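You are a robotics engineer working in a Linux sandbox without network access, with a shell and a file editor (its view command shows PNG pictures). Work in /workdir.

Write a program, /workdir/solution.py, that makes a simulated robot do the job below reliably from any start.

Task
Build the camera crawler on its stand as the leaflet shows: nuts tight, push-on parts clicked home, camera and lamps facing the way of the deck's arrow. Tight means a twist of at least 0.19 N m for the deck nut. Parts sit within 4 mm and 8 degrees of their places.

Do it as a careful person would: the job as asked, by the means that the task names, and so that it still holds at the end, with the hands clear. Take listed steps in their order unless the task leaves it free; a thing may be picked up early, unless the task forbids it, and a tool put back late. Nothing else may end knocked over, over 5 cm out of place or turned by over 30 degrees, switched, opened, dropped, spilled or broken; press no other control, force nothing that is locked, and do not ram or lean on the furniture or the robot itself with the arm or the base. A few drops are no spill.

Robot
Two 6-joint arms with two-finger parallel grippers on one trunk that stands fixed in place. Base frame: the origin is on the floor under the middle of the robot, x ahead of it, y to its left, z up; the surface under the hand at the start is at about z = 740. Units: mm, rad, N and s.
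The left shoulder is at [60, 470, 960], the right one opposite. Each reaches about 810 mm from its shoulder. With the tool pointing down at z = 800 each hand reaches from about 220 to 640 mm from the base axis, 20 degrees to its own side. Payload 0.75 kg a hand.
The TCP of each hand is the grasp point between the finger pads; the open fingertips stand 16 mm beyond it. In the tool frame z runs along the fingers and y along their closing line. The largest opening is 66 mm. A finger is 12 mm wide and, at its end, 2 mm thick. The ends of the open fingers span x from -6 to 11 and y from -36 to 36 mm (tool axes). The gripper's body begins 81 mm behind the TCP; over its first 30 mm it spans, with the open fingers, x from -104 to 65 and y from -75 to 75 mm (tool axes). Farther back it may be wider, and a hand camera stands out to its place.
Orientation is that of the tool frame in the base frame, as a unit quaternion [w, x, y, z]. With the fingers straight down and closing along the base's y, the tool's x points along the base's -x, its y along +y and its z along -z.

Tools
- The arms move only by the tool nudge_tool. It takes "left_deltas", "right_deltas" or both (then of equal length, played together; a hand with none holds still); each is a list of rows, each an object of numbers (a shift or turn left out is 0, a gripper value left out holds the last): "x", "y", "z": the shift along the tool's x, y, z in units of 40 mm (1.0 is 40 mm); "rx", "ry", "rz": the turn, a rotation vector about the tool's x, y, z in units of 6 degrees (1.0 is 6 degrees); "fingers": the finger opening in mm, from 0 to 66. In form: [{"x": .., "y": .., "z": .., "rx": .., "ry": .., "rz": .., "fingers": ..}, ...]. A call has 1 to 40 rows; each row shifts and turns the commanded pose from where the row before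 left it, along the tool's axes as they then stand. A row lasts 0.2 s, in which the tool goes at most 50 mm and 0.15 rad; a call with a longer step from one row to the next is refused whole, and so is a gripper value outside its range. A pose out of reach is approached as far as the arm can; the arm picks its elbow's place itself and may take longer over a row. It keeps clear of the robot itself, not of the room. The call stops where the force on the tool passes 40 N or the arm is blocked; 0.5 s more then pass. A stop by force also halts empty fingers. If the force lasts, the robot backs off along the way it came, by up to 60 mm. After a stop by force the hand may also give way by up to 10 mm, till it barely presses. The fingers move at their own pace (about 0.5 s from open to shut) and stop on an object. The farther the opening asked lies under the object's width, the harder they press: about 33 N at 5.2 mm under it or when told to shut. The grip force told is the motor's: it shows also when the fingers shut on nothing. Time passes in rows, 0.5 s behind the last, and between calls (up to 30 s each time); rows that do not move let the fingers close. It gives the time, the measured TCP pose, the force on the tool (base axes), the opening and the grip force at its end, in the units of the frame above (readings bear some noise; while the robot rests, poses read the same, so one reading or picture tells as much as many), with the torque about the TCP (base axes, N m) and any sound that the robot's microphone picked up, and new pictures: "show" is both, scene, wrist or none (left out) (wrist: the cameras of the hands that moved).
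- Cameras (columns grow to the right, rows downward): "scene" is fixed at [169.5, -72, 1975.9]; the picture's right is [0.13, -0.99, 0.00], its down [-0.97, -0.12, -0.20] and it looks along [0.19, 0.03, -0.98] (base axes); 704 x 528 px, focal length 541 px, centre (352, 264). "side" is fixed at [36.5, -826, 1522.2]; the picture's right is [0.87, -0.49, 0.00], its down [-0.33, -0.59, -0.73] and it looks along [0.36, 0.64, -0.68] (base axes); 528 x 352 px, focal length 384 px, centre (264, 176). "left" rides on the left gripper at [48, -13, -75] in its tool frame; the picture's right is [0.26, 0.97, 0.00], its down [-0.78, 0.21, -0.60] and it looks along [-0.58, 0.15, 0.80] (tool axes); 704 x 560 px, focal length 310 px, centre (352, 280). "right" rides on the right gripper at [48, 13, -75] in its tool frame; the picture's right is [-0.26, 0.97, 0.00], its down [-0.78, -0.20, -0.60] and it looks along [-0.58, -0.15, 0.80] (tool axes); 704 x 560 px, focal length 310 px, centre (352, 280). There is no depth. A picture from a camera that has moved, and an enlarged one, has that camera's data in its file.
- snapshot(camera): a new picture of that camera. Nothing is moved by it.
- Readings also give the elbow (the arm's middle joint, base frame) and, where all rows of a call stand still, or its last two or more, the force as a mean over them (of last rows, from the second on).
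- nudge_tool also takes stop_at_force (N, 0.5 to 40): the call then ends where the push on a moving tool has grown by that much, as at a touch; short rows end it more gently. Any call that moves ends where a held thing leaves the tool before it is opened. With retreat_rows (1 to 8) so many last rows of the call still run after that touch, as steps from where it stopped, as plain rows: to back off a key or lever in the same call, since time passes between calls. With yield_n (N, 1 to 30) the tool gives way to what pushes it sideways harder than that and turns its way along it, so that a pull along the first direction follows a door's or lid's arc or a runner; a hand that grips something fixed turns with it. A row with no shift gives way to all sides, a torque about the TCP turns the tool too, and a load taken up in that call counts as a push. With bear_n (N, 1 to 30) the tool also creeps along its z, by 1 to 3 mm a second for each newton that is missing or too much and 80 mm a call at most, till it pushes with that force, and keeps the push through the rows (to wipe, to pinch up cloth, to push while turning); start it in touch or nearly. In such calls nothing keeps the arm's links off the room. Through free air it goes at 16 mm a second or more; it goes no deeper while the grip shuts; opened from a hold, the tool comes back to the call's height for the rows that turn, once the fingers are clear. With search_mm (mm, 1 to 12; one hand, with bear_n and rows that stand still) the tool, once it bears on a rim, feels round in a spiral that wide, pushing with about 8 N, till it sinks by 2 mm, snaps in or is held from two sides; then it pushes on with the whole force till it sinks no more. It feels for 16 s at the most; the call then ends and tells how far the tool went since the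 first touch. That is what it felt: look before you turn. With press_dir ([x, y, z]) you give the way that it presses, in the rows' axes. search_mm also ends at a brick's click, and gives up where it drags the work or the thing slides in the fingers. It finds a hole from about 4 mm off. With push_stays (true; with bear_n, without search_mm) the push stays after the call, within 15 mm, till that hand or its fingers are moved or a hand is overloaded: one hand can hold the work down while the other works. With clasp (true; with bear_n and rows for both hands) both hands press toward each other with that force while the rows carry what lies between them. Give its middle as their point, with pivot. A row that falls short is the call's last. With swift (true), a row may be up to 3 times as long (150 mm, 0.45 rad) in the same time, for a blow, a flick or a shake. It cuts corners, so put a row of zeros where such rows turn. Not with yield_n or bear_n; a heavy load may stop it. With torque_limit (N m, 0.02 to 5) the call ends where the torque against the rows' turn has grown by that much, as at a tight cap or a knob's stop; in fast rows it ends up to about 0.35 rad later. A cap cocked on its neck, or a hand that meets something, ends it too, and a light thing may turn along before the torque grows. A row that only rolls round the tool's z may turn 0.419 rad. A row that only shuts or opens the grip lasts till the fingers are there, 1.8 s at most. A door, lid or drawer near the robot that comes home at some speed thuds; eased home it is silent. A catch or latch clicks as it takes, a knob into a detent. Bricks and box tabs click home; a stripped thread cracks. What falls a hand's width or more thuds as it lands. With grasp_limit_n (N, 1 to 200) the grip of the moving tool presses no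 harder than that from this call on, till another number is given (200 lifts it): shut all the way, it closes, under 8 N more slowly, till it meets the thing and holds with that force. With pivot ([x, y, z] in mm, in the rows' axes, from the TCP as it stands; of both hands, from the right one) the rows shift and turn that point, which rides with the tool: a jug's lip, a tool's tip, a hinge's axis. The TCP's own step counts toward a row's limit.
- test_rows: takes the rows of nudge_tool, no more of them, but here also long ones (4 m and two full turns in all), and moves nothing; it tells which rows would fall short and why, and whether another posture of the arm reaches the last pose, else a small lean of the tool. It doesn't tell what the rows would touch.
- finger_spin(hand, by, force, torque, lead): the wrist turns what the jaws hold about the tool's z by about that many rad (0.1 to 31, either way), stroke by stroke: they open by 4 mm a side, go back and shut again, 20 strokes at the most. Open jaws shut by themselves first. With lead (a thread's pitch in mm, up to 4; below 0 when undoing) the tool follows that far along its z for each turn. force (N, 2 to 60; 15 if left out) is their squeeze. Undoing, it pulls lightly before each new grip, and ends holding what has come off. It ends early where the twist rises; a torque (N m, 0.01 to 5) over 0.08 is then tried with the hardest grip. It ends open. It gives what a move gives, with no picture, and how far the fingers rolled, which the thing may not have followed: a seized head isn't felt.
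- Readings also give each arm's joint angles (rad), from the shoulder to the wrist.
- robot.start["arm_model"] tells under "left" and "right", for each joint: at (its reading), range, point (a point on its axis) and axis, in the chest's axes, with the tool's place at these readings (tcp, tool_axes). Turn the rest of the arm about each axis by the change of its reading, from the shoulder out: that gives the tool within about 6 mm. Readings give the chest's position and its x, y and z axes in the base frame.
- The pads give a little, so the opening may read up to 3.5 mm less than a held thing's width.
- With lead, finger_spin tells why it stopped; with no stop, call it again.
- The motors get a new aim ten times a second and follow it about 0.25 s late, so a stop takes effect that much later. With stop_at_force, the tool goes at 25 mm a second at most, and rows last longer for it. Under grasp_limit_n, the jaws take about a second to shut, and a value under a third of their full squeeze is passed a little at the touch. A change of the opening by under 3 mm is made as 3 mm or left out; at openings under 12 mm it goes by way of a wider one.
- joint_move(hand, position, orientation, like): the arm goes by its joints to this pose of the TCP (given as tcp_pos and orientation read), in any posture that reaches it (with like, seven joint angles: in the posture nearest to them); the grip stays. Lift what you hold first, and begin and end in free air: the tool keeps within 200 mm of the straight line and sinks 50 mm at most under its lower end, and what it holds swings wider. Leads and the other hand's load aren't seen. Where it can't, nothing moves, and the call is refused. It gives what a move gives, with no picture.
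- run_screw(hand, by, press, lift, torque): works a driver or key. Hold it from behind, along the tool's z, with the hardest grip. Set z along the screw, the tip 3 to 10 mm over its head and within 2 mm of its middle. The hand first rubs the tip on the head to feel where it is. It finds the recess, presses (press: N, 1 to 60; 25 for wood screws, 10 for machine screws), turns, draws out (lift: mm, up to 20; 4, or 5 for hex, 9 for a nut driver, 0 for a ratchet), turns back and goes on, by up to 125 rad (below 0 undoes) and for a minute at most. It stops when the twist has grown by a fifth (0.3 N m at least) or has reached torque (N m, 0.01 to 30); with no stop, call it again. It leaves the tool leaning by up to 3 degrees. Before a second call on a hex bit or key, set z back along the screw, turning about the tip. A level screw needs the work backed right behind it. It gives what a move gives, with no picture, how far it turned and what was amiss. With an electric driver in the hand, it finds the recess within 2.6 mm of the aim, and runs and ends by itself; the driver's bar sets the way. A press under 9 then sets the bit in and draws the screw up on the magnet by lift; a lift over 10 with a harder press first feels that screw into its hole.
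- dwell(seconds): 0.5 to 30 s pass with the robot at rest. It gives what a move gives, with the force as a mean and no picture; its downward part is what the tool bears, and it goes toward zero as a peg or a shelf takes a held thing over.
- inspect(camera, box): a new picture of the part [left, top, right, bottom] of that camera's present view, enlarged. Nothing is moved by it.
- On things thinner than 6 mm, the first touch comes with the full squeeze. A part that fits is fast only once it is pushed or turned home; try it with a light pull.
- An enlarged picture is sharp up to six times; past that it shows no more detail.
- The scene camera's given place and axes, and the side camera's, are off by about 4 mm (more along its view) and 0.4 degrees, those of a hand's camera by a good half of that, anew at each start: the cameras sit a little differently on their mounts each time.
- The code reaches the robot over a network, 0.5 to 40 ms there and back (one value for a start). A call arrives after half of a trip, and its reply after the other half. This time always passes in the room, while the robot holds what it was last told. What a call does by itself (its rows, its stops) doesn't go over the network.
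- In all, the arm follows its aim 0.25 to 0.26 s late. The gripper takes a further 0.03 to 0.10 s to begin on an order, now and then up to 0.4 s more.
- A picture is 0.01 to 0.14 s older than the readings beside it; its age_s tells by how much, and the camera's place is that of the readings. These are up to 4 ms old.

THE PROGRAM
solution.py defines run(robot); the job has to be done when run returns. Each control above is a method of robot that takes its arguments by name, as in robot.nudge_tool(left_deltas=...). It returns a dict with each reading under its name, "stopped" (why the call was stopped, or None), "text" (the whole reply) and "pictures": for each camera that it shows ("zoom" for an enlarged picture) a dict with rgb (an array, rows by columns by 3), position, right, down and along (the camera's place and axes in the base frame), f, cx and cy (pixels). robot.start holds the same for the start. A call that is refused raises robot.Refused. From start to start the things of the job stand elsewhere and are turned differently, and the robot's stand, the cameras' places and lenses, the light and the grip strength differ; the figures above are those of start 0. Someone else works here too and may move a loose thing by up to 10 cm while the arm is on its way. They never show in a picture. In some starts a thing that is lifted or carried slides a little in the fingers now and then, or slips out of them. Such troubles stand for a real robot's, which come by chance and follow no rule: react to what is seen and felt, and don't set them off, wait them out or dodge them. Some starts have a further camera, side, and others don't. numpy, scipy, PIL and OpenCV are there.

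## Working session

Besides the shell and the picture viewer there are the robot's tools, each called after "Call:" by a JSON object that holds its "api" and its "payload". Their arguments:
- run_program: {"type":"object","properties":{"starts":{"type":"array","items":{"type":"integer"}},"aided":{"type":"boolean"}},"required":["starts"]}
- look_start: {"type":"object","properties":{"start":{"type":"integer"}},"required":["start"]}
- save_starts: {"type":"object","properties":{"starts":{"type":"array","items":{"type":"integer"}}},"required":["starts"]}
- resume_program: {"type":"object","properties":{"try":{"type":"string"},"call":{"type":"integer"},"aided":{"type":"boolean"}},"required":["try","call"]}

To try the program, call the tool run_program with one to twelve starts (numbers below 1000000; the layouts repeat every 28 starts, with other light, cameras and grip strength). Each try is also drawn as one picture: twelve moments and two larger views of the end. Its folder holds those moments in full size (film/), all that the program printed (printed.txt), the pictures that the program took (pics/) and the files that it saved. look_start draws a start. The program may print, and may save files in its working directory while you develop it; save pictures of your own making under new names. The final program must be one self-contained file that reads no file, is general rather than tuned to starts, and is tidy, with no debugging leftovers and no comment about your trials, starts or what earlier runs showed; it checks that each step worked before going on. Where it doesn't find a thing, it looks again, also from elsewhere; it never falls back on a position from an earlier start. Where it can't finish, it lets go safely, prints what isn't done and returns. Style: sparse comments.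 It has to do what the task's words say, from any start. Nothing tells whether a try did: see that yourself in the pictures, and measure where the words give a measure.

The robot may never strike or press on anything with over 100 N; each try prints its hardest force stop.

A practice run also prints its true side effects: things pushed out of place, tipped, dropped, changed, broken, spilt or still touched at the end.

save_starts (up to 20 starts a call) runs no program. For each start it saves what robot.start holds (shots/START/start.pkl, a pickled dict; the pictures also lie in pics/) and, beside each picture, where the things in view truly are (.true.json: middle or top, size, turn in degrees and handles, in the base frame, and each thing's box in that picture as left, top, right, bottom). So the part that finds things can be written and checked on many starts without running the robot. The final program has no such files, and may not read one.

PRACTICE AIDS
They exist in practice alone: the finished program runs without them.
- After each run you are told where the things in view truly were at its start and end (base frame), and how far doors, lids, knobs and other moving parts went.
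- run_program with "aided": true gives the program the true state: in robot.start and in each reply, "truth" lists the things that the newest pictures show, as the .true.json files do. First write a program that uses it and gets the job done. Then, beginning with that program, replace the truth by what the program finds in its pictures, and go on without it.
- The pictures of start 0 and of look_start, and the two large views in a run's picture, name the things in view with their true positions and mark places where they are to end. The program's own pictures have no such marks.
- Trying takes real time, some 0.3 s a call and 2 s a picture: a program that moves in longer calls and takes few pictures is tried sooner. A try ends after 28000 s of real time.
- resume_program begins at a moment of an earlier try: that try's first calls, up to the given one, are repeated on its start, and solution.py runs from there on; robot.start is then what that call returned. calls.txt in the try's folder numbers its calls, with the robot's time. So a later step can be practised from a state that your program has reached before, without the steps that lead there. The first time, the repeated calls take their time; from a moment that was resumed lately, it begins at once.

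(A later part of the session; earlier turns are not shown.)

```bash
cd /workdir/dev; cat p4_parts.py; cat dev.py; cat mk.sh brief.sh ed.py
```

```text
# ---------------------------------------------------------------- the kit

BOTH = (-1, 1)
PAD = np.array([3.6, 0.0, 9.0])
TIP = np.array([3.6, 0.0, 16.5])


def pin(x, y, zs, radius, tip):
    return [rod((x, y, zs[0]), (x, y, zs[1] - 1.5), radius, METAL, False), peg(x, y, (zs[1] - 0.9, zs[1]), tip, METAL)]


def bevelled(x, y, z, bevel, paint):
    return hull([(i * (x - b), j * (y - b), k * (z - bevel + b)) for i, j, k in itertools.product(BOTH, repeat=3)
                 for b in (0, bevel)], paint)


def stand_solids():
    solids = [box((-85, 85), (-48, 48), (0, 12), MOSS, 2), box((-55, 55), (-36, 36), (12, 46), MOSS)]
    for i, j in itertools.product(BOTH, BOTH):
        levels = ((46, 55, 28.8), (52.4, 55, 28.8), (56, 53.5, 31))
        solids.append(hull([(i * x, j * y, z) for z, end, face in levels for x in (34, end) for y in (face, 36)], MOSS))
    return solids


def chassis_solids():
    solids, wall = [box((-35.7, 35.7), (-18.2, 18.2), (0, 14), SLATE)], (0, 26)
    for i in BOTH:
        solids += [box((-35.7, 35.7), (i * 18.2, i * 28), wall, SLATE), box((i * 35.7, i * 56), (-28, 28), wall, SLATE),
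                   box((i * 56, i * 60.4), (-49.5, 49.5), wall, SLATE), box((i * 95.6, i * 100), (-49.5, 49.5), wall, SLATE),
                   box((i * 60.4, i * 95.6), (-4.4, 4.4), wall, SLATE), box((i * 100, i * 125), (-26, 26), (0, 10), SLATE),
                   peg(i * 50, 0, (26, 43.8), 7.4, METAL), *pin(i * 50, 0, (43.8, 61.3), 3, 1.9)]
        for j in BOTH:
            side = (j * 45.6, j * 49.5)
            solids += [box((i * 60.4, i * 95.6), (j * 4.4, j * 45.6), (0, 10), SLATE),
                       box((i * 60.4, i * 73.4), side, wall, SLATE), box((i * 82.6, i * 95.6), side, wall, SLATE),
                       box((i * 73.4, i * 82.6), side, (0, 17.2), SLATE), *pin(i * 113, j * 16, (10, 25.5), 2.9, 2)]
    return solids


def deck_solids():
    solids = [box((-100, 100), (-48, 48), (0, 4), ORANGE), *walls(0, 0, (9.4, 9.4), 5.9, (4, 22), ORANGE),
              *walls(-83, 0, (12.4, 20.4), 2.4, (4, 10), ORANGE),
              hull([(x, y, z) for x, y in ((72, 9.4), (72, -9.4), (97.3, 0)) for z in (3, 4.1)], WHITE)]
    for i in BOTH:
        solids += [peg(i * 50, 0, (3.5, 4.05), 3.7, BLACK), *pin(-86, i * 38, (4, 15.4), 2.4, 1.2),
                   *pin(38, i * 40, (4, 15.1), 2.9, 1.5), *pin(-38, i * 40, (4, 15.1), 2.9, 1.5),
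                   hull([(82 + a * h, i * 30 + b * h, z) for h, z in ((3.7, 4), (3.7, 13.7), (2.6, 15))
                         for a in BOTH for b in BOTH], BLACK)]
    return solids


def bar_solids():
    half = [(38, 0, 19)] + [(21 + 17 * np.cos(a), 0, 76.5 + 17 * np.sin(a)) for a in np.linspace(0, np.pi / 2, 4)]
    path = half + [(-x, y, z) for x, y, z in half[::-1]]
    return [peg(i * 38, 0, (0, 19), 6.9, BLACK) for i in BOTH] + [rod(a, b, 5, METAL, False) for a, b in zip(path, path[1:])]


def rack_solids():
    return [box((-168, 168), (-134.5, 134.5), (0, 9), WOOD), *walls(132, -88, (9.5, 9.5), 9, (9, 24), WOOD),
            *(box((x, x + 40), (-22, 118), (9, 31), WOOD) for x in (30, 120)),
            *(box((x - 3.6, x + 3.6), (-3.6, 3.6), (9, 19), WOOD) for x in (-62, -128))]


def leans(centre, axis, width, cost=0.0, pad=PAD, most=180):
    """Tool poses that pinch at centre along axis, up to most degrees from above, each with its width and its cost."""
    R = np.c_[np.cross(axis, np.roll(axis, 1)), axis, np.roll(axis, 1)]
    poses = [frame(centre, R) @ turn(EY, degrees) @ turn(EZ, roll) @ shift(*-pad)
             for degrees in range(0, 360, 15) for roll in (0, 180)]
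    return [(T, width, cost) for T in poses if angle(T[:3, 2], -EZ) < most + 1]


def spins(step):
    return [turn(EZ, degrees) for degrees in range(0, 360, step)]


class Kind:
    """A kind of thing. It looks the same in its twin poses and can lie with each of its rests pointing up;
    lays are the rests that it may be put down in."""

    def __init__(self, name, solids, count=1, key=None, twins=spins(360), rests=(EZ,), lays=(0,), grips=(), pitch=2.0):
        self.name, self.count, self.key, self.twins = name, count, key, np.array(twins)
        self.shape = Shape(solids, pitch)
        self.rests = [self.resting(unit(up)) for up in rests]
        self.lays = [self.rests[i] for i in lays]
        self.grips, self.widths, self.grip_costs = (np.array([grip[i] for grip in grips]) for i in range(3))

    def resting(self, up):
        T = frame(R=align(up, EZ) if up[2] > -0.999 else rot(EX * np.pi))
        return shift(*-apply(T, self.shape.middle)[:2], -apply(T, self.shape.skin)[:, 2].min()) @ T

    def twin_near(self, T, guess):
        return min(T @ self.twins, key=lambda S: norm(gap(S, guess) * (1, 1, 1, 50, 50, 50)))


def propped(x, z, degrees):
    return np.array([x, np.tan(degrees * DEG), z])


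SIX_WAYS = (EZ, EY, -EY, EX, -EX, -EZ)
LEAFLET = Kind("leaflet", [hull([(x + t, y, z) for x, z in ((0, 3), (149, 260)) for y in (-210, 210) for t in (0, 3)], WHITE)],
               key=WHITE, pitch=6)
RACK = Kind("parts rack", rack_solids(), key=WOOD, pitch=4)
BOARD = Kind("board", [box((-167, 167), (-128, 128), (0, 9), WOOD),
                       *(box((x - 5, x + 5), (-106, -22), (9, 18), WOOD) for x in (-8, 132))], key=WOOD, pitch=4)
STAND = Kind("stand", stand_solids(), key=MOSS, twins=spins(180),
             grips=[g for j in BOTH for z, cost in ((54.4, 0), (56, 0.5))
                    for g in leans((44, j * 32.4, z), EY, 7.2, cost, most=45) + leans((44.5, j * 32.4, z), EX, 21, cost + 1, most=45)])
CHASSIS = Kind("chassis", chassis_solids(), key=SLATE, twins=spins(180), grips=leans((0, 0, 14), EY, 56))
DECK = Kind("deck", deck_solids(), key=ORANGE, grips=leans((0, 0, 15), EY, 30.6) + leans((0, 0, 15), EX, 30.6))
WHEEL = Kind("wheel unit", [box((-17, 17), (-20, 20), (-13.5, 15.6), METAL), box((-12.2, 12.2), (-16.8, 1.9), (15, 15.8), BLACK),
                            rod((0, 31.4, 0), (0, 52, 0), 38, BLACK), rod((0, 30, 0), (0, 52.6, 0), 22, YELLOW),
                            rod((0, 20, 0), (0, 31.4, 0), 2, METAL)], 4, BLACK,
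             rests=(propped(0, 1, 25.6), EZ, propped(1, 0, 22.5), propped(-1, 0, 22.5), propped(0, -1, 23.8), -EY, EY), lays=(0, 2, 3, 5),
             grips=leans((0, 2, 10), EX, 34, most=60) + leans((0, 0, 12.5), EX, 34, 0.4, most=45) + leans((0, -2, 0), EX, 34, 0.3)
             + leans((0, -2, 1), EZ, 29.5, 0.3)
             + [(turn(EY, a) @ T, *rest) for a in range(0, 360, 30) for T, *rest in leans((0, 41.7, 31.5), EY, 20.6, 3, most=15)])
BATTERY = Kind("battery", [bevelled(35, 17.5, 13.5, 1.5, BLUE)], key=BLUE, twins=spins(180),
               rests=(EZ, EY, -EZ, EX), lays=(0, 1, 3),
               grips=leans((0, 0, 8.5), EY, 35, most=60) + leans((0, 0, 0), EY, 35, 0.3) + leans((0, 0, 0), EZ, 27, 0.3)
               + leans((22, 0, 0), EY, 35, 1))
RECEIVER = Kind("receiver", [bevelled(12, 20, 12, 1.4, GREEN)], key=GREEN, twins=spins(180),
                rests=(EZ, EX, -EZ, EY), lays=(0, 1),
                grips=leans((0, 0, 4), EY, 40, most=75) + leans((0, 0, 2), EX, 24) + leans((0, 0, 0), EY, 40, 0.3))
BUMPER = Kind("bumper", [box((-11, 11), (-45, 45), (0, 20), RED), *(peg(0, j * 16, (-0.05, 20.05), 3.3, BLACK) for j in BOTH)],
              2, RED, twins=spins(180) + [shift(z=20) @ turn(axis, 180) for axis in (EX, EY)], rests=(EZ, EX, EY), lays=(0, 1, 2),
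              grips=leans((0, 0, 21.5), EX, 22, most=45) + leans((0, 0, 11), EX, 22) + leans((0, 0, 10), EZ, 20)
              + leans((0, 34, 10), EZ, 20, 1) + leans((0, 34, 10), EX, 22, 1))
CAMERA = Kind("mast camera", [box((-9, 9), (-9, 9), (0, 46), BLACK), box((-26, 22), (-20, 20), (46, 82), WHITE, 3.5),
                              rod((22, 0, 64), (34, 0, 64), 13, BLACK)], key=BLACK, rests=SIX_WAYS, lays=(1, 2, 3, 5),
              grips=leans((0, 0, 64), EY, 40) + leans((4, 0, 64), EX, 60, 0.7) + leans((-18, 0, 64), EZ, 36, 1)
              + [g for axis in (EX, EY) for g in leans((0, 0, 32), axis, 18, 1.5) + leans((0, 0, 18), axis, 18, 2.5)])
LAMP = Kind("lamp", [*walls(0, 0, (4.5, 4.5), 4.5, (0, 12), YELLOW), box((-14, 14), (-12, 12), (12, 36), YELLOW, 2.5),
                     rod((13, 0, 24), (15, 0, 24), 9.3, METAL)], 2, YELLOW, rests=SIX_WAYS, lays=(0, 1, 2, 3),
            grips=leans((0, 0, 24), EY, 24) + leans((0.5, 0, 24), EX, 29) + leans((0, 0, 18), EZ, 36, 1.5))
NUT = Kind("deck nut", [peg(0, 0, (0, 11), 9, METAL), peg(0, 0, (11, 25), 12.3, METAL), peg(0, 0, (-0.05, 25.05), 3.3, BLACK)],
           2, twins=spins(15), rests=(EZ, EX, -EZ), lays=(0, 1),
           grips=leans((0, 0, 18), EY, 24.6, pad=PAD * EZ) + leans((0, 0, 26), EY, 24.6, 1.5, most=45)
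           + leans((0, 0, 23.5), EY, 24.6, 3, PAD + 5 * EZ, 60), pitch=1.5)
ANTENNA = Kind("antenna", [peg(0, 0, (0, 30), 6.5, BLACK), peg(0, 0, (30, 92.3), 3.3, BLACK)], 2, BLACK, twins=spins(15),
               rests=(EZ, EX), grips=leans((0, 0, 21), EY, 13) + leans((0, 0, 21), EY, 13, 3, TIP))
BAR = Kind("roll bar", bar_solids(), 2, BLACK, twins=spins(180), rests=(EZ, EY),
           grips=leans((0, 0, 93.5), EY, 10, pad=PAD + EZ) + leans((38, 0, 50), EX, 10, 3)
           + leans((38, 0, 12), EX, 13.8, 4, TIP))
FIXTURES = (LEAFLET, RACK, BOARD)
KINDS = (*FIXTURES, STAND, DECK, CHASSIS, BATTERY, RECEIVER, BUMPER, WHEEL, LAMP, CAMERA, BAR, ANTENNA, NUT)
RACK_PLACES = {WHEEL: [shift(x, y, 47) @ turn(EZ, 90) for x in (50, 140) for y in (5.5, 93.5)],
               BAR: [shift(22.5, y, 9) for y in (-68, -114)],
               ANTENNA: [shift(-62, y, 9) for y in (108.5, 58.5)]}


def tips(centre, opening, *axes):
    """Tool poses with the fingertips, so far apart along one of the axes, on a part's top."""
    return opening, np.array([T for axis in axes for T, *_ in leans(centre, axis, opening, pad=TIP, most=45)])


PRESSES = {CHASSIS: tips((0, 0, 26), 44, EY), WHEEL: tips((0, 2, 15.6), 18, EX, EY), BATTERY: tips((0, 0, 13.5), 20, EX, EY),
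           BUMPER: tips((0, 0, 20), 50, EY), DECK: tips((0, 0, 4), 56, EX, EY), NUT: tips((0, 0, 25), 13, EY),
           RECEIVER: tips((0, 0, 12), 12, EX, EY), CAMERA: tips((0, 0, 82), 14, EX, EY), LAMP: tips((0, 0, 36), 5, EX, EY),
           ANTENNA: tips((0, 0, 92.3), 0, EY), BAR: tips((0, 0, 98.5), 26, EX)}


def mark(normal, level, inside, beside, lookalikes):
    """A label, lens or hole on one face: points in it and beside it, and the poses that only it tells apart."""
    u, v = np.roll(normal, 1), np.roll(normal, 2)
    return Mark(normal, *(np.array([normal * level + a * u + b * v for a, b in p]) for p in (inside, beside)), lookalikes)


def grid(us, vs):
    return list(itertools.product(us, vs))


Mark = namedtuple("Mark", "normal inside beside lookalikes")
MARKS = {
    WHEEL: mark(EZ, 15.7, grid((-7, 0, 7), (-12, -7, -2)), grid((-8, 0, 8), (7, 11, 15)), [turn(EY, a) for a in (90, 180, 270)]),
    LAMP: mark(EX, 14.5, grid((-4, 0, 4), (20, 24, 28)), grid((-9.3, 9.3), (14.7, 33.3)), [turn(EZ, 180)]),
    BUMPER: mark(EZ, 20, grid((-1, 1), (-17, -15, 15, 17)), grid((-3, 3), (-28, 0, 28)),
                 [shift(z=10) @ turn(EY, 90) @ shift(z=-10)]),
    BATTERY: mark(EZ, 13.5, grid(range(-24, 25, 2), (-1.5, 0, 1.5)), grid(range(-24, 25, 8), (-9, 9)), [turn(EX, 180)]),
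    RECEIVER: mark(EZ, 12, grid((-1.5, 0, 1.5), range(-13, 14)), grid((-7.5, 7.5), range(-12, 13, 6)),
                   [turn(EY, a) for a in (90, 180, 270)]),
    NUT: mark(EZ, 25, grid((-1, 1), (-1, 1)), grid((-5, 5), (-5, 5)), []),
}


# ---------------------------------------------------------------- dev harness
import pickle, time, traceback, os, json
np.set_printoptions(precision=2, suppress=True, linewidth=220)
class Counted:
    def __init__(s, robot, n=0): s.truth = None; s.r, s.n, s.start, s.Refused, s.clock = robot, n, robot.start, robot.Refused, 0
    def __getattr__(s, name):
        def call(**kw):
            s.n += 1; r = getattr(s.r, name)(**kw); s.clock = r.get("clock", s.clock); s.truth = r.get("truth") or s.truth
            odd = [l for l in r["text"].split("\n") if l and not l.startswith(("left_", "right_", "chest", "clock", "stops so far", "picture", "Picture", "truth")) and "joints allow" not in l]
            if odd and name not in ("inspect", "snapshot"): say("TEXT", name, " | ".join(odd).replace("(the readings are from after the stop)", "").replace("; the commanded pose is now the measured one", " CMD=MEAS")[:600])
            return r
        return call
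R = None; LOG = open("log.txt", "w", buffering=1); T0 = time.time(); FITS = open("fits.pkl", "wb")
def say(*a): print(f"[{R.n}]", *[f"{x:.2f}" if isinstance(x, (float, np.floating)) else x for x in a], file=LOG)
def mmdeg(g): return np.r_[g[:3], g[3:] / DEG].round(1)
class Pk(pickle.Pickler):
    def persistent_id(s, o):
        if o is R: return ("robot", 0)
        if isinstance(o, Kind): return ("kind", KINDS.index(o))
        if isinstance(o, Shape): return ("shape", [k.shape for k in KINDS].index(o)) if any(k.shape is o for k in KINDS) else ("finger", round(2 * np.abs(o.lo[0][1] + 0.5)) if False else round(2 * (-o.hi[0][1] + 0.5)))
        if isinstance(o, type) and o.__name__ in ("Thing", "Seat", "Arm", "Job", "View", "Fit", "Option"): return ("cls", o.__name__)
class Un(pickle.Unpickler):
    def persistent_load(s, p):
        a, b = p
        return R if a == "robot" else KINDS[b] if a == "kind" else KINDS[b].shape if a == "shape" else finger_shape(b) if a == "finger" else globals()[b]
def trace(what, *a):
    if what == "nudge":
        arm = a[0]; say("  nudge", arm.side[0], a[1], a[2] or "", arm.pose[:3, 3].round(1), "F", arm.force, "w", arm.width, "bias", (arm.bias * 1e3).round(0)) if VERBOSE else None
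    elif what == "fit":
        tag, view, thing, found = a[:4]
        say("fit", tag, thing.kind.name, found.score, round(found.count), mmdeg(a[4] if len(a) > 4 else gap(thing.T, found.T)), "at", found.T[:3, 3].round(1), thing.votes.round(1) if len(thing.votes) > 1 else "")
        Pk(FITS).dump(dict(n=R.n, tag=tag, kind=thing.kind, before=thing.T, found=found, T=view.T, f=view.f, centre=view.centre, others=JOB.around(view, thing if thing is not JOB.station else JOB.stand),
                           jpg=cv2.imencode(".jpg", view.rgb if view.rgb.shape[1] < 800 else view.rgb[:8, :8], [1, 95])[1])); FITS.flush()
    elif what == "checkpoint":
        for t in a[0].loose + a[0].seats: t.relief = None
        with open(f"ck{R.n}.pkl", "wb") as f: Pk(f).dump(a[0])
        say("CHECKPOINT", sum(s.filled for s in a[0].seats), f"clock {R.clock:.1f} real {time.time() - T0:.0f} cpu {time.process_time():.0f}")
    elif what == "survey": say("survey", [(t.kind.name[:4], t.middle.round().tolist()) for t in a[1].loose])
    elif what == "reach": say("  reach", a[0], mmdeg(a[1])) if VERBOSE else None
    elif what == "lower": say("  lower", a[0], mmdeg(a[1]), a[2])
    elif what == "drag": say("  drag", mmdeg(a[0]), *a[1:])
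    elif what == "pinch": say("pinch", a[0], a[1], mmdeg(a[2]))
    elif what == "hover": a[0].hover = a[1:3]; trace("checkpoint", a[0])
    elif what == "truth":
        if "truth" in R.start:
            t = R.snapshot(camera="scene").get("truth", [])
            t = t["things"] if isinstance(t, dict) else t
            say("truth", [(x["name"].split()[-1], *x["centre"][:2], x["yaw"], x["tilt"], x["foot_top_z"]) for x in t if "centre" in x and (norm(np.array(x["centre"])[:2] - a[0].middle[:2]) < 12 and x["name"] in NAME and NAME[x["name"]] is a[0].kind or "chassis" in x["name"] or "stand" in x["name"])], "model", a[0].middle.round(1), round(heading(a[0].T)))
    elif what == "relative":
        if R.truth:
            t = R.truth["things"] if isinstance(R.truth, dict) else R.truth
            near = lambda thing: min([np.array(x["centre"]) - thing.middle for x in t if NAME.get(x["name"]) is thing.kind], key=norm, default=None)
            e1, e2 = near(a[0]), near(a[1].base)
            if e1 is not None and e2 is not None: say("RELERR", a[0].kind.name, (e1 - e2).round(1), "tool", ((e1 - e2) @ next(x for x in JOB.arms if x.load).pose[:3, :3]).round(1), "base", e2.round(1))
    elif what == "trouble": say("TROUBLE", a[0], "@", [x.name for x in traceback.extract_tb(a[0].__traceback__)][1:])
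    elif what == "station": say("station", a[0][:2, 3], heading(a[0]), a[1], a[2])
    else: say(what, *a)
NAME={'work stand':STAND,'crawler chassis':CHASSIS,'crawler deck':DECK,'drive wheel unit':WHEEL,'battery pack':BATTERY,'crawler bumper':BUMPER,'radio receiver':RECEIVER,'mast camera':CAMERA,'deck nut':NUT,'roll bar':BAR}
VERBOSE = False; RESUME = None; EXPERIMENT = None
def run(robot):
    global R, JOB
    global RESUME
    if RESUME and not RESUME[1]:
        cks = [(abs(float(l.split("clock ")[1].split()[0]) - robot.start["clock"]), int(l[1:l.index("]")])) for l in open(f"/workdir/runs/{RESUME[0]}/log.txt") if "CHECKPOINT" in l]
        RESUME = RESUME[0], min(cks)[1]
    R = Counted(robot, RESUME[1] if RESUME else 0)
    try:
        JOB = Un(open(f"/workdir/runs/{RESUME[0]}/ck{RESUME[1]}.pkl", "rb")).load() if RESUME else Job(R)
        if RESUME and RESUME[0] < '035':
            JOB.calibrated = JOB.laid_out = True; JOB.ghosts = []; JOB.shunned = Bench(JOB.arms).shunned
        (EXPERIMENT or Job.build)(JOB)
    except Exception:
        say(traceback.format_exc()); print(traceback.format_exc()[-600:])
    import resource
    print("rss", resource.getrusage(0).ru_maxrss // 1024, "done", sum(s.done for s in JOB.seats), "calls", R.n, f"real {time.time() - T0:.0f} cpu {time.process_time():.0f}", "filled", sum(s.filled for s in JOB.seats))
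#!/bin/bash
# mk.sh [try call] [experiment.py] : dev build of solution.py
cd /workdir/dev; (echo 'import os; os.environ["OMP_NUM_THREADS"] = os.environ["OPENBLAS_NUM_THREADS"] = "1"'; cat p[1-9]_*.py dev.py; echo 'cv2.setNumThreads(1)') > ../solution.py
if [ -n "$2" ]; then echo "RESUME = ('$1', $2)" >> ../solution.py; shift 2; fi
if [ -n "$1" ]; then cat $1 >> ../solution.py; fi
python3 -m py_compile ../solution.py
#!/bin/bash
# brief.sh run [from] [to] [regex]
awk -v a=${2:-0} -v b=${3:-99999} '{n=substr($1,2)+0; if ($1 !~ /^\[/ || (n>=a && n<=b)) print}' /workdir/runs/$1*/log.txt | grep -E "${4:-say (hover|felt|seen|push)|TEXT|fit seated|trouble|Error|File}" | sed -E 's/nudge_tool the (right|left) tool went since the first touch//; s/stopped in row [0-9]+ \((right|left) hand\)//; s/ say / /; s/it sank and bears again, or is held from two sides CMD=MEAS/SANK/; s/ +/ /g; s/ F \[[^]]*\] w [0-9.]+ t [0-9]+//; s/ at \[.*//' | cut -c1-${5:-150}
class F:
    def __init__(s,n):
        import glob; s.p=glob.glob(f'/workdir/dev/p{n}_*.py')[0] if isinstance(n,int) else n; s.s=open(s.p).read()
    def sub(s,a,b,n=1):
        assert s.s.count(a)>=1,a
        assert n==0 or s.s.count(a)==n,(s.s.count(a),a)
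        s.s=s.s.replace(a,b); s.save(); return s
    def cut(s,a,b,new):
        i=s.s.index(a); j=s.s.index(b,i) if b else len(s.s); s.s=s.s[:i]+new+s.s[j:]; s.save(); return s
    def save(s): open(s.p,'w').write(s.s)
```

```bash
cd /workdir/dev; cat p6_find.py
```

```text
# ---------------------------------------------------------------- finding things

AREA_LO, AREA_HI = np.array([190, -720]), np.array([900, 940])
TRUNK_FRONT, TRUNK_TOP = 174, 900
HUE = np.array([0.1, 0.17, 0.15, 0.09, 0.05, 0.13, 0.055, 0.05, 0.09, 0.04, 0.07])
LIGHT = np.array([(70, 190), (35, 140), (45, 200), (50, 170), (45, 135), (60, 185), (75, 195), (32, 105), (8, 66),
                  (178, 255), (60, 255)])


def relief(shape, T):
    """The corner cell and the heights of the shape's top on a 1 mm grid."""
    corners = apply(T, shape.corners.reshape(-1, 3))
    lo, hi = np.floor(corners.min(0)[:2]).astype(int), np.ceil(corners.max(0)[:2]).astype(int) + 1
    heights = np.full(hi - lo, TABLE, np.float32)
    for s, box_corners in zip(shape.solids, corners.reshape(-1, 8, 3)):
        a, b = np.floor(box_corners.min(0)[:2]).astype(int), np.ceil(box_corners.max(0)[:2]).astype(int) + 1
        x, y = np.mgrid[a[0]:b[0], a[1]:b[1]]
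        eye, down = apply(inv(T), np.stack([x, y, np.full(x.shape, 2000)], -1)), -T[2, :3]
        slope = s.planes[:, :3] @ down + 1e-9
        t = -(eye @ s.planes[:, :3].T + s.planes[:, 3]) / slope
        enter, leave = t[..., slope < 0].max(-1, initial=0), t[..., slope > 0].min(-1, initial=1e6)
        if s.axis:
            w = unit(s.axis[1] - s.axis[0])
            o, e = np.cross(eye - s.axis[0], w), np.cross(down, w) + 1e-6
            disc = (o @ e) ** 2 - e @ e * ((o * o).sum(-1) - s.radius ** 2)
            root = np.sqrt(np.maximum(disc, 0))
            enter, leave = np.maximum(enter, (-o @ e - root) / (e @ e)), np.minimum(leave, (root - o @ e) / (e @ e))
        patch = heights[a[0] - lo[0]:b[0] - lo[0], a[1] - lo[1]:b[1] - lo[1]]
        np.maximum(patch, np.where(enter < leave, 2000 - enter, 0), out=patch)
    return lo, heights


class Terrain:
    """The heights of things on the table, on a 1 mm grid."""

    def __init__(self, things):
        self.heights = np.full(AREA_HI - AREA_LO, TABLE, np.float32)
        self.wider = {0: self.heights}
        for thing in things:
            if thing.relief is None or not np.allclose(thing.relief[0], thing.T, atol=2e-3):
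                thing.relief = thing.T, *relief(thing.shape, thing.T)
            corner, heights = thing.relief[1] - AREA_LO, thing.relief[2]
            a, b = np.maximum(corner, 0), np.minimum(corner + heights.shape, self.heights.shape)
            if (b > a).all():
                patch, (i, j), (k, m) = self.heights[a[0]:b[0], a[1]:b[1]], a - corner, b - corner
                np.maximum(patch, heights[i:k, j:m], out=patch)

    def under(self, points, margin=0):
        if margin not in self.wider:
            disc = cv2.getStructuringElement(cv2.MORPH_ELLIPSE, (2 * margin + 1,) * 2)
            self.wider[margin] = cv2.dilate(self.heights, disc)
        return lookup(self.wider[margin], points)

    def room(self, points, margin=0):
        """How high the lowest of the points stands over what lies within the margin of it, be that the robot's trunk."""
        return (points[..., 2] - np.where(points[..., 0] < TRUNK_FRONT + margin / 2, TRUNK_TOP, self.under(points, margin))).min(-1)


def lookup(grid, points):
    cell = np.clip((points[..., :2] - AREA_LO + 0.5).astype(int), 0, np.array(grid.shape) - 1)
    return grid[cell[..., 0], cell[..., 1]]


def settled(kind, T, terrain, eye):
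    """The resting pose next to T, on the line of sight from eye; None where the thing isn't lying on level ground."""
    up = min((rest[2, :3] @ S[:3, :3].T for rest in kind.rests for S in kind.twins), key=lambda u: -u @ T[2, :3])
    if angle(up, T[2, :3]) > 14:
        return None
    middle = apply(T, kind.shape.middle)
    T = frame(middle, align(T[:3, :3] @ up, EZ)) @ frame(-middle) @ T
    points = apply(T, kind.shape.skin)
    low = points[:, 2].min()
    level = np.median(terrain.under(points[points[:, 2] < low + 1]))
    T = frame((middle - eye) * (level - low) / (middle - eye)[2]) @ T
    points = apply(T, kind.shape.skin)
    flat = np.ptp(terrain.under(points[points[:, 2] < level + 1], 2)) < 1 and terrain.room(points) > -0.5
    return T if flat and abs(level - low) < 14 else None


def paint_odds(rgb):
    """For each pixel, the log odds of each paint against the bare ground, and how much it looks like the table."""
    rgb = rgb.astype(np.float32)
    hue, light = tint(rgb), np.log(rgb.mean(-1) + 1)

    def like(centre, width, lo, hi, glare=0.0):
        centre = centre * np.clip(hue @ centre / (centre @ centre), 1 - glare, 1)[..., None]
        off = ((hue - centre) ** 2).sum(-1) / width ** 2 + (light - np.clip(light, np.log(lo), np.log(hi))) ** 2 / 0.01
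        return (1 + off / 6) ** -4

    table = like(tint(TABLE_GREY), 0.035, 112, 176)
    likes = [like(TINTS[p], HUE[p], *LIGHT[p], 0.35 * (p <= GREEN)) for p in range(len(HUE))]
    ground = table + likes[WOOD] + 0.25 * like(tint(TABLE_GREY), 0.04, 80, 120)
    odds = [np.log((a + 0.04) / ((table if p == WOOD else ground) + 0.04)) for p, a in enumerate(likes)]
    odds[METAL] = np.maximum(odds[METAL], 0.2)
    return np.clip(np.dstack(odds), -2, 2.5).astype(np.float32), table


def marked(view, kind, T, others=()):
    """From -1 to 1: whether the kind's mark shows where this pose puts it; 0 where the view can't tell."""
    if kind not in MARKS:
        return 0.0
    normal, inside, beside, _ = MARKS[kind]
    facing = unit(apply(inv(T), view.T[:3, 3]) - inside.mean(0)) @ normal
    colours = []
    for points in (inside, beside):
        c = apply(inv(view.T) @ T, points + normal)
        seen = view.shows(apply(T, points), 2) & (cast([(kind.shape, T), *others], view.T, c / c[:, 2:])[0] > c[:, 2] - 2)
        if facing < 0.12 or seen.mean() < 0.3:
            return 0.0
        colours.append(view.sample(view.pixels(apply(T, points[seen]))).mean(0) + 15)
    contrast = np.log(colours[0][0] / colours[1][0]) * (1 if kind in (BATTERY, RECEIVER) else -1)
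    if kind is LAMP:
        contrast = 1.5 * (0.38 - tint(colours[0])[1])
    return float(np.clip(contrast / 0.16 - 1, -1, 1) * min(1, facing / 0.35))


def lookalikes(kind, T):
    return [T] + [T @ S for S in (MARKS[kind].lookalikes if kind in MARKS else ())]


class Thing:
    """Something on the table; votes gather the evidence for each of its lookalike poses."""

    on_stand = None

    def __init__(self, kind, T):
        self.kind, self.shape, self.T, self.relief = kind, kind.shape, T, None
        self.votes = np.zeros(len(lookalikes(kind, T)))

    @property
    def middle(self):
        return apply(self.T, self.shape.middle)

    @property
    def sure(self):
        return self.votes[0] > self.votes[1:].max(initial=-9) + 0.75

    def vote(self, view, others=()):
        poses = lookalikes(self.kind, self.T)
        if len(poses) > 1:
            weight = min(1.0, 0.4 / view.grain(self.middle))
            self.votes += [weight * marked(view, self.kind, T, others) for T in poses]
            best = int(self.votes.argmax())
            self.T, self.votes = poses[best], np.roll(self.votes, -best)


Find = namedtuple("Find", "merit T")


class Finder:
    """Finds things in a white-balanced view, given those that are known already and points where there are none."""

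    def __init__(self, view, known, ghosts=()):
        self.view, self.known = view, []
        self.small = view.shrunk(1.8 / view.grain(view.on_level(view.size / 2, TABLE)))
        self.odds, table = paint_odds(self.small.rgb)
        v, u = np.indices(table.shape) + 0.5
        ground = self.small.on_level(np.dstack([u, v]), TABLE)[..., :2]
        self.within_reach = np.min([np.linalg.norm(ground - shoulder(side)[:2], axis=2) for side in SIDES], 0) < 770
        self.bare = ((table > 0.12) & ((ground > AREA_LO) & (ground < AREA_HI)).all(-1)).astype(np.uint8)
        labels, stats = cv2.connectedComponentsWithStats(cv2.morphologyEx(self.bare, cv2.MORPH_OPEN, np.ones((5, 5))))[1:3]
        large = (stats[:, 4] > 0.15 * stats[1:, 4].max(initial=1))[labels] & (labels > 0)
        self.top = np.zeros_like(self.bare)
        if large.any():
            cv2.fillConvexPoly(self.top, cv2.convexHull(cv2.findNonZero(large.astype(np.uint8))), 1)
        self.open = (cv2.dilate(self.top, np.ones((25, 25))) > 0) & (self.small.render(view.hidden) == ANY)
        for point in ghosts:
            self.open &= np.linalg.norm(np.dstack([u, v]) - self.small.pixels(point), axis=2) > 14
        self.rims = cv2.erode(self.top, np.ones((5, 5))) == 0
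        self.odds[self.rims] *= np.where(np.arange(len(HUE)) < WOOD, 0.5, 0).astype(np.float32)
        blue = cv2.morphologyEx((self.odds[..., BLUE] > np.where(self.rims, 0.8, 1.6)).astype(np.uint8), cv2.MORPH_CLOSE, np.ones((7, 7)))
        for contour in cv2.findContours(blue, cv2.RETR_EXTERNAL, cv2.CHAIN_APPROX_SIMPLE)[0]:
            if cv2.contourArea(contour) * 1.8 ** 2 > 6500:
                cloth = cv2.dilate(cv2.fillConvexPoly(0 * blue, cv2.convexHull(contour), 1), np.ones((7, 7))) > 0
                self.open[cloth] = self.top[cloth] = 0
        for thing in known:
            self.accept(thing)

    def ground(self):
        """Where the bare table and what stands on it are, on the terrain's grid."""
        x, y = np.mgrid[AREA_LO[0]:AREA_HI[0], AREA_LO[1]:AREA_HI[1]]
        uv = self.small.pixels(np.dstack([x, y, np.full(x.shape, TABLE)])).astype(np.float32)
        return cv2.remap(self.top, uv, None, cv2.INTER_NEAREST)

    def accept(self, thing):
        self.known.append(thing)
        covered = (self.small.render([(thing.shape, thing.T)]) != ANY).astype(np.uint8)
        if thing.kind in (RACK, BOARD):
            self.odds[covered > 0, WOOD] = 0
            line = outline(self.small, thing.shape, thing.T)
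            u, v = self.small.pixels(apply(thing.T, line.points)).astype(int).T
            covered[:] = 0
            covered[v, u] = 1
        else:
            self.open &= cv2.dilate(covered, np.ones((21, 21) if thing.kind is LEAFLET else (3, 3))) == 0
        self.rims |= cv2.dilate(covered, np.ones((5, 5))) > 0

    def reopen(self):
        """Search also where the known things don't look as they should."""
        paints = self.small.render([(t.shape, t.T) for t in self.known if t.kind not in FIXTURES] + self.view.hidden)
        odd = (paints < METAL) & (np.take_along_axis(self.odds, np.minimum(paints, METAL)[..., None], 2)[..., 0] < 0)
        odd = cv2.dilate(cv2.morphologyEx(odd.astype(np.uint8), cv2.MORPH_OPEN, np.ones((4, 4))), np.ones((9, 9))) > 0
        self.open, self.rims = self.open | odd, self.rims & ~odd

    def seeds(self, kind, most):
        """The likeliest pixels for that kind, by its key paint or else by contrast."""
        grey = np.log(self.small.rgb.mean(2, dtype=np.float32) + 10)
        if kind is NUT:
            signal = np.abs(grey - cv2.GaussianBlur(grey, (0, 0), 3)) * ~self.rims * self.within_reach
        else:
            signal = np.maximum(self.odds[..., kind.key], 0)
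        size = {WHEEL: 7, CAMERA: 5, BAR: 3, ANTENNA: 3}.get(kind, kind.shape.reach / 6)
        signal = cv2.GaussianBlur(signal * self.open, (0, 0), size)
        found, first = [], signal.max()
        while len(found) < most and signal.max() > 0.25 * first:
            found.append(cv2.minMaxLoc(signal)[3])
            cv2.circle(signal, found[-1], int(3.2 * size), 0, -1)
        return np.array(found).reshape(-1, 2) + 0.5

    def support(self, kind, T):
        """From 0 to 1: how well the paints are where this pose puts them."""
        paints = self.small.render([(kind.shape, T)])
        v, u = np.nonzero(paints != ANY)
        return float((self.odds[v, u, paints[v, u]] * self.open[v, u]).sum()) * self.small.grain(T[:3, 3]) ** 2

    def guesses(self, kind, seed):
        """Poses near the seed, best first, from matching the kind's silhouettes in paint."""
        reach, middle = kind.shape.reach, self.small.on_level(seed, TABLE + 15)
        k = max(1, round(min(reach / 16, 9) / self.small.grain(middle)))
        r = int(1.15 * reach / self.small.grain(middle) / k) + 1
        paints = np.unique(kind.shape.paint)
        corner = seed.astype(int) - 2 * r * k
        v, u = (np.clip(corner[i] + np.arange(4 * r * k), 0, self.small.size[i] - 1) for i in (1, 0))
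        window = self.odds[np.ix_(v, u, paints)] * self.open[np.ix_(v, u)][..., None]
        window = window.reshape(4 * r, k, 4 * r, k, -1).mean((1, 3))
        lens = View(np.zeros((2 * r, 2 * r, 3)), self.small.f / k, *((self.small.centre - corner) / k - r), self.small.T)
        yaws = range(-24, 25, 6) if kind in FIXTURES else range(0, 360, 15)
        found = []
        for n, rest in enumerate(kind.rests):
            ground = self.small.on_level(seed, TABLE + 4 + apply(rest, kind.shape.middle)[2]) * (1, 1, 0) + (0, 0, TABLE + 4)
            tried = []
            for yaw in yaws:
                T = frame(ground) @ turn(EZ, yaw) @ rest
                if tried and (np.abs((T @ kind.twins)[:, None, :3, :3] - tried).max((2, 3)) < 0.02).any():
                    continue
                tried.append(T[:3, :3])
                mask = (lens.render([(kind.shape, T)])[..., None] == paints).astype(np.float32)
                _, best, _, at = cv2.minMaxLoc(cv2.matchTemplate(window, mask, cv2.TM_CCORR))
                c = apply(T, kind.shape.middle)
                found.append(Find(best * (1 - 0.01 * n), frame(lens.on_level(lens.pixels(c) + at - r, c[2]) - c) @ T))
        return sorted(found, key=lambda f: -f.merit)

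    def lay(self, kind, T, terrain):
        """The pose slid along the line of sight till it lies on the terrain."""
        for _ in range(2):
            sight, points = apply(T, kind.shape.middle) - self.view.T[:3, 3], apply(T, kind.shape.skin)
            sunk = np.sort(terrain.under(points) - points[:, 2])[-4] if kind not in FIXTURES else TABLE - T[2, 3]
            T = frame(sight * sunk / sight[2]) @ T
        return T

    def refine(self, kind, T, mm):
        others = [(t.shape, t.T) for t in self.known if t.kind not in FIXTURES and norm(t.middle - T[:3, 3]) < 250]
        flat = kind in (*FIXTURES, STAND)
        prior = spread((15, 15, 0.1), (0.05, 0.05, 8)) if flat else spread((10, 10, 2), 3 if kind is NUT else 9)
        return seek(self.view.shrunk(kind.shape.reach / 150 / self.view.grain(T[:3, 3])), kind.shape, T, prior, others + self.view.hidden, mm,
                    (-5, 0, 5) if kind in (STAND, CHASSIS, DECK) else (0,))

    def shortlist(self, kind, count, thorough):
        """Rough poses that are worth fitting."""
        if kind is NUT:
            places = [frame(self.small.on_level(seed, TABLE + 20) - (0, 0, 20)) for seed in self.seeds(kind, count + 4)]
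            ways = [kind.rests[0], kind.rests[2]] + [S @ kind.rests[1] for S in spins(20) if thorough]
            return [T @ way for T in places for way in ways]
        seeds = self.seeds(kind, count + (kind is RACK if kind in FIXTURES else 3 + 3 * thorough))
        if kind is RACK:
            seeds = sorted(seeds, key=lambda seed: self.small.on_level(seed, TABLE)[1])[:1]
        pools = [self.guesses(kind, seed) for seed in seeds]
        poses = []
        for pool in pools:
            picked = []
            for merit, T in pool:
                if merit < max(0.75 * pool[0].merit, 0.35 * max(p[0].merit for p in pools)) or len(picked) > len(kind.rests):
                    break
                if all(norm(gap(kind.twin_near(T, S), S) * (1, 1, 1, 50, 50, 50)) > 20 for S in picked):
                    picked.append(T)
            poses += picked
        return poses

    def take(self, kind, count, poses, mm, lenient=False):
        """Fit the poses and accept up to count of them."""
        pool, things = [], []
        for T in poses:
            F = self.refine(kind, T, mm)
            least = (0.12 if kind in FIXTURES else 0.58 if kind is NUT else 0.3) * (0.7 if lenient else 1)
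            if F.score > least:
                merit = (F.score - 0.8 * least) * F.count * (1 if kind is NUT else self.support(kind, F.T))
                pool += [Find(merit * (1 + 0.45 * marked(self.view, kind, S)), S) for S in lookalikes(kind, F.T)]
        for merit, T in sorted(pool, key=lambda f: -f.merit):
            thing = Thing(kind, T)
            uv = self.small.pixels(apply(T, kind.shape.skin)).clip(0, self.small.size - 1).astype(int)
            if len(things) < count and merit > 0.3 * max(f.merit for f in pool) > 0 and (kind in FIXTURES or self.open[uv[:, 1], uv[:, 0]].mean() > 0.5):
                things.append(thing)
                self.accept(thing)
        return things

    def find(self, kind, count):
        """Up to count new things of that kind."""
        fixtures = [t for t in self.known if t.kind in FIXTURES]
        places = [t.T @ T for t in fixtures if t.kind is RACK for T in RACK_PLACES.get(kind, ())]
        places = [T for T in places if all(t.kind is not kind or norm(t.T[:3, 3] - T[:3, 3]) > 15 for t in self.known)]
        things = self.take(kind, count, places, 5)
        terrain = Terrain([t for t in self.known if t.kind in (*FIXTURES, STAND) or t.on_stand is not None])
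        for thorough in (False, False, True):
            if len(things) < count:
                poses = [self.lay(kind, T, terrain) for T in self.shortlist(kind, count - len(things), thorough)]
                things += self.take(kind, count - len(things), poses, 10 + kind.shape.reach / 15, thorough)
        for thing in things if kind not in FIXTURES else ():
            T = settled(kind, thing.T, terrain, self.view.T[:3, 3])
            thing.T = thing.T if T is None else T
        return things
```

```bash
cd /workdir/dev; cat pl.sh allplan.sh; cat t21.py; ./pl.sh 2>&1 | cut -c1-200 | head -40
```

```text
#!/bin/bash
sort -n /tmp/planA.txt /tmp/planB.txt | python3 -c "
import sys,re
for l in sys.stdin:
    print(l.split('(')[0], *re.findall(r'NOROUTE\([^)]*\)|NOCLEAR \w+|MISSING \w+',l), l.split('|')[-1].strip())"
#!/bin/bash
cd /workdir/dev; rm -f /tmp/gap*; export OMP_NUM_THREADS=1
python3 t21.py $(seq 0 2 27) > /tmp/planA.txt 2>&1 & python3 t21.py $(seq 1 2 27) > /tmp/planB.txt 2>&1; wait
from lib import *
def tl(T): return angle(T[:3,2],-EZ)
def rest_of(t): return int(np.argmax([max((r[2,:3]@S[:3,:3].T)@t.T[2,:3] for S in t.kind.twins) for r in t.kind.rests]))
def dump(s,b,t):
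    ter=Terrain(b.things()); im=cv2.applyColorMap(np.uint8(np.clip(np.sqrt((ter.heights-TABLE)/130),0,1)*255),cv2.COLORMAP_VIRIDIS); im[b.ground==0]//=2
    P=lambda p:(int(p[1]-AREA_LO[1]),int(p[0]-AREA_LO[0]))
    for a in b.arms: cv2.circle(im,P(shoulder(a.side)),590,(255,255,255),1)
    o=b.places(t.kind,b.things(t))
    for p in np.unique(np.round((o.part@np.r_[t.shape.middle,1])[:,:2]),axis=0): cv2.circle(im,P(p),5,(0,0,255),-1)
    cv2.circle(im,P(t.middle),30,(255,0,255),2); cv2.polylines(im,[np.array([P(p) for p in apply(b.station.T,[(125,78,0),(125,-78,0),(-125,-78,0),(-125,78,0)])])],True,(0,255,255))
    im=im[::-1,::-1][150:,240:].copy(); cv2.putText(im,f'{s} {t.kind.name}',(5,40),0,1.4,(255,255,255),2)
    cv2.imwrite(f'/tmp/gap{s}_{t.kind.name[:3]}.png',im)
    pickle.dump(dict(loose=[(KINDS.index(x.kind),x.T) for x in b.loose],i=b.loose.index(t),st=b.station.T,tow=b.tow,filled=[x.filled for x in b.seats]),open(f'/tmp/gap{s}_{t.kind.name[:3]}.pkl','wb'))
class Sim(Job):
    def __init__(b,s):
        Bench.__init__(b,[A('left'),A('right')]); b.ground=np.load(f'/tmp/ground{s}.npy'); b.loose=found(s); b.out=[]; b.s=s; b.n=0
    def take(b,t,plan):
        r=b.r=plan()
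        if r is None: raise Trouble()
        b.t=t; b.n+=1
        if b.n>70: raise SystemExit(' '.join(b.out))
        b.out.append(f"{t.kind.name[:3]}{r.pick.arm.side[0].upper()}{tl(r.pick.tool):.0f}/{tl(r.put.tool):.0f}{'*' if r.relays else ''}"); return r
    def lay(b,arm,T): b.t.T=T@inv(b.r.pick.part)@b.t.T
    def insert(b,arm,seat,twin): seat.filled=seat.done=True; b.loose.remove(b.t)
    def drag(b):
        for p in b.parts:
            if b.in_the_way(p,0): b.out.append('NOCLEAR '+p.kind.name); dump(b.s,b,p)
        b.stand.T=b.station.T; b.tow=None; b.out.append('>')
for s in map(int,sys.argv[1:]):
    t0=time.time(); b=Sim(s); T=b.stand.T; b.look_about=lambda k:None
    while b.station is None or b.tow or not b.laid_out: b.place_stand()
    st=b.station.T; t1=time.time()
    b.out=[f'{s}: {T[:2,3].round()} {heading(T):.0f} -> {st[:2,3].round()} {heading(st):.0f} ({t1-t0:.0f}s)']+b.out+['|']
    for x in b.seats:
        while not x.done:
            try: b.fit_next(x.kind)
            except Trouble:
                t=[t for t in b.parts if t.kind is x.kind]; x.filled=x.done=True
                if t:
                    t=t[0]; dump(s,b,t); b.out.append(f'NOROUTE({t.kind.name} {t.middle.round()} r{rest_of(t)} take {b.ways_to_take(t,b.things()).least():.0f})'); b.loose.remove(t)
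                else: b.out.append('MISSING '+x.kind.name)
    print(' '.join(b.out),f'| {b.n} legs {t1-t0:.0f}+{time.time()-t1:.0f}s',flush=True)
import resource; print("rss MB",resource.getrusage(0).ru_maxrss//1024)
0: [505.  -6.] 63 -> [332. -39.] -5  24 legs 32+14s
rss MB 394
 rss MB 394
rss MB 398
 rss MB 398
1: [461.  38.] 2 -> [347. -52.] -178  21 legs 27+12s
2: [569. 165.] 95 -> [370.  66.] 65  29 legs 41+13s
3: [527.  38.] 59 -> [321.  28.] 131  26 legs 37+15s
4: [517.  29.] 90 -> [394. -45.] -32  29 legs 36+16s
5: [527.  12.] 90 -> [410.  19.] 53  29 legs 42+16s
6: [504.  53.] 171 -> [385. -37.] -2  24 legs 33+16s
7: [530.  57.] 168 -> [386. -39.] -4  28 legs 43+13s
8: [527. 128.] 86 -> [389.  82.] 62  34 legs 56+15s
9: [511. 121.] 90 -> [390.  98.] 60  29 legs 48+13s
10: [565. 142.] 114 -> [389.  99.] 62  30 legs 47+14s
11: [560. 326.] 160 -> [530. 350.] -1  26 legs 29+21s
12: [520.  40.] -6 -> [322.  -9.] 85  24 legs 32+12s
13: [492.  57.] 45 -> [347. -16.] 2  25 legs 34+15s
14: [577. 259.] 167 -> [413. 288.] -40  27 legs 32+27s
15: [577.  41.] 156 -> [394.  17.] 31  31 legs 45+18s
16: [586.  -8.] 36 -> [408. -47.] -13  24 legs 33+12s
17: [530. 141.] 78 -> [337.  77.] 57  29 legs 43+15s
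18: [494. 206.] 31 -> [353. 117.] 62  26 legs 34+17s
19: [500.  32.] 72 -> [393.  34.] 49  28 legs 37+14s
20: [519. -25.] -1 -> [409. -49.] -16  26 legs 32+15s
21: [552. 109.] 166 -> [395.  60.] 38  30 legs 44+15s
22: [572. -81.] 50 -> [386. -68.] -62  25 legs 30+18s
23: [616. 164.] 172 -> [446.  58.] 56  33 legs 52+16s
24: [504. 157.] -1 -> [384.  72.] -1  25 legs 35+17s
25: [524. 137.] 23 -> [366.  36.] 180  NOROUTE(deck nut [849. 344. 752.] r1 take inf) 22 legs 30+15s
26: [551.  81.] 54 -> [394.  66.] 44  NOCLEAR bumper 29 legs 44+15s
27: [599. 149.] 87 -> [390.  63.] 61  27 legs 36+13s
```

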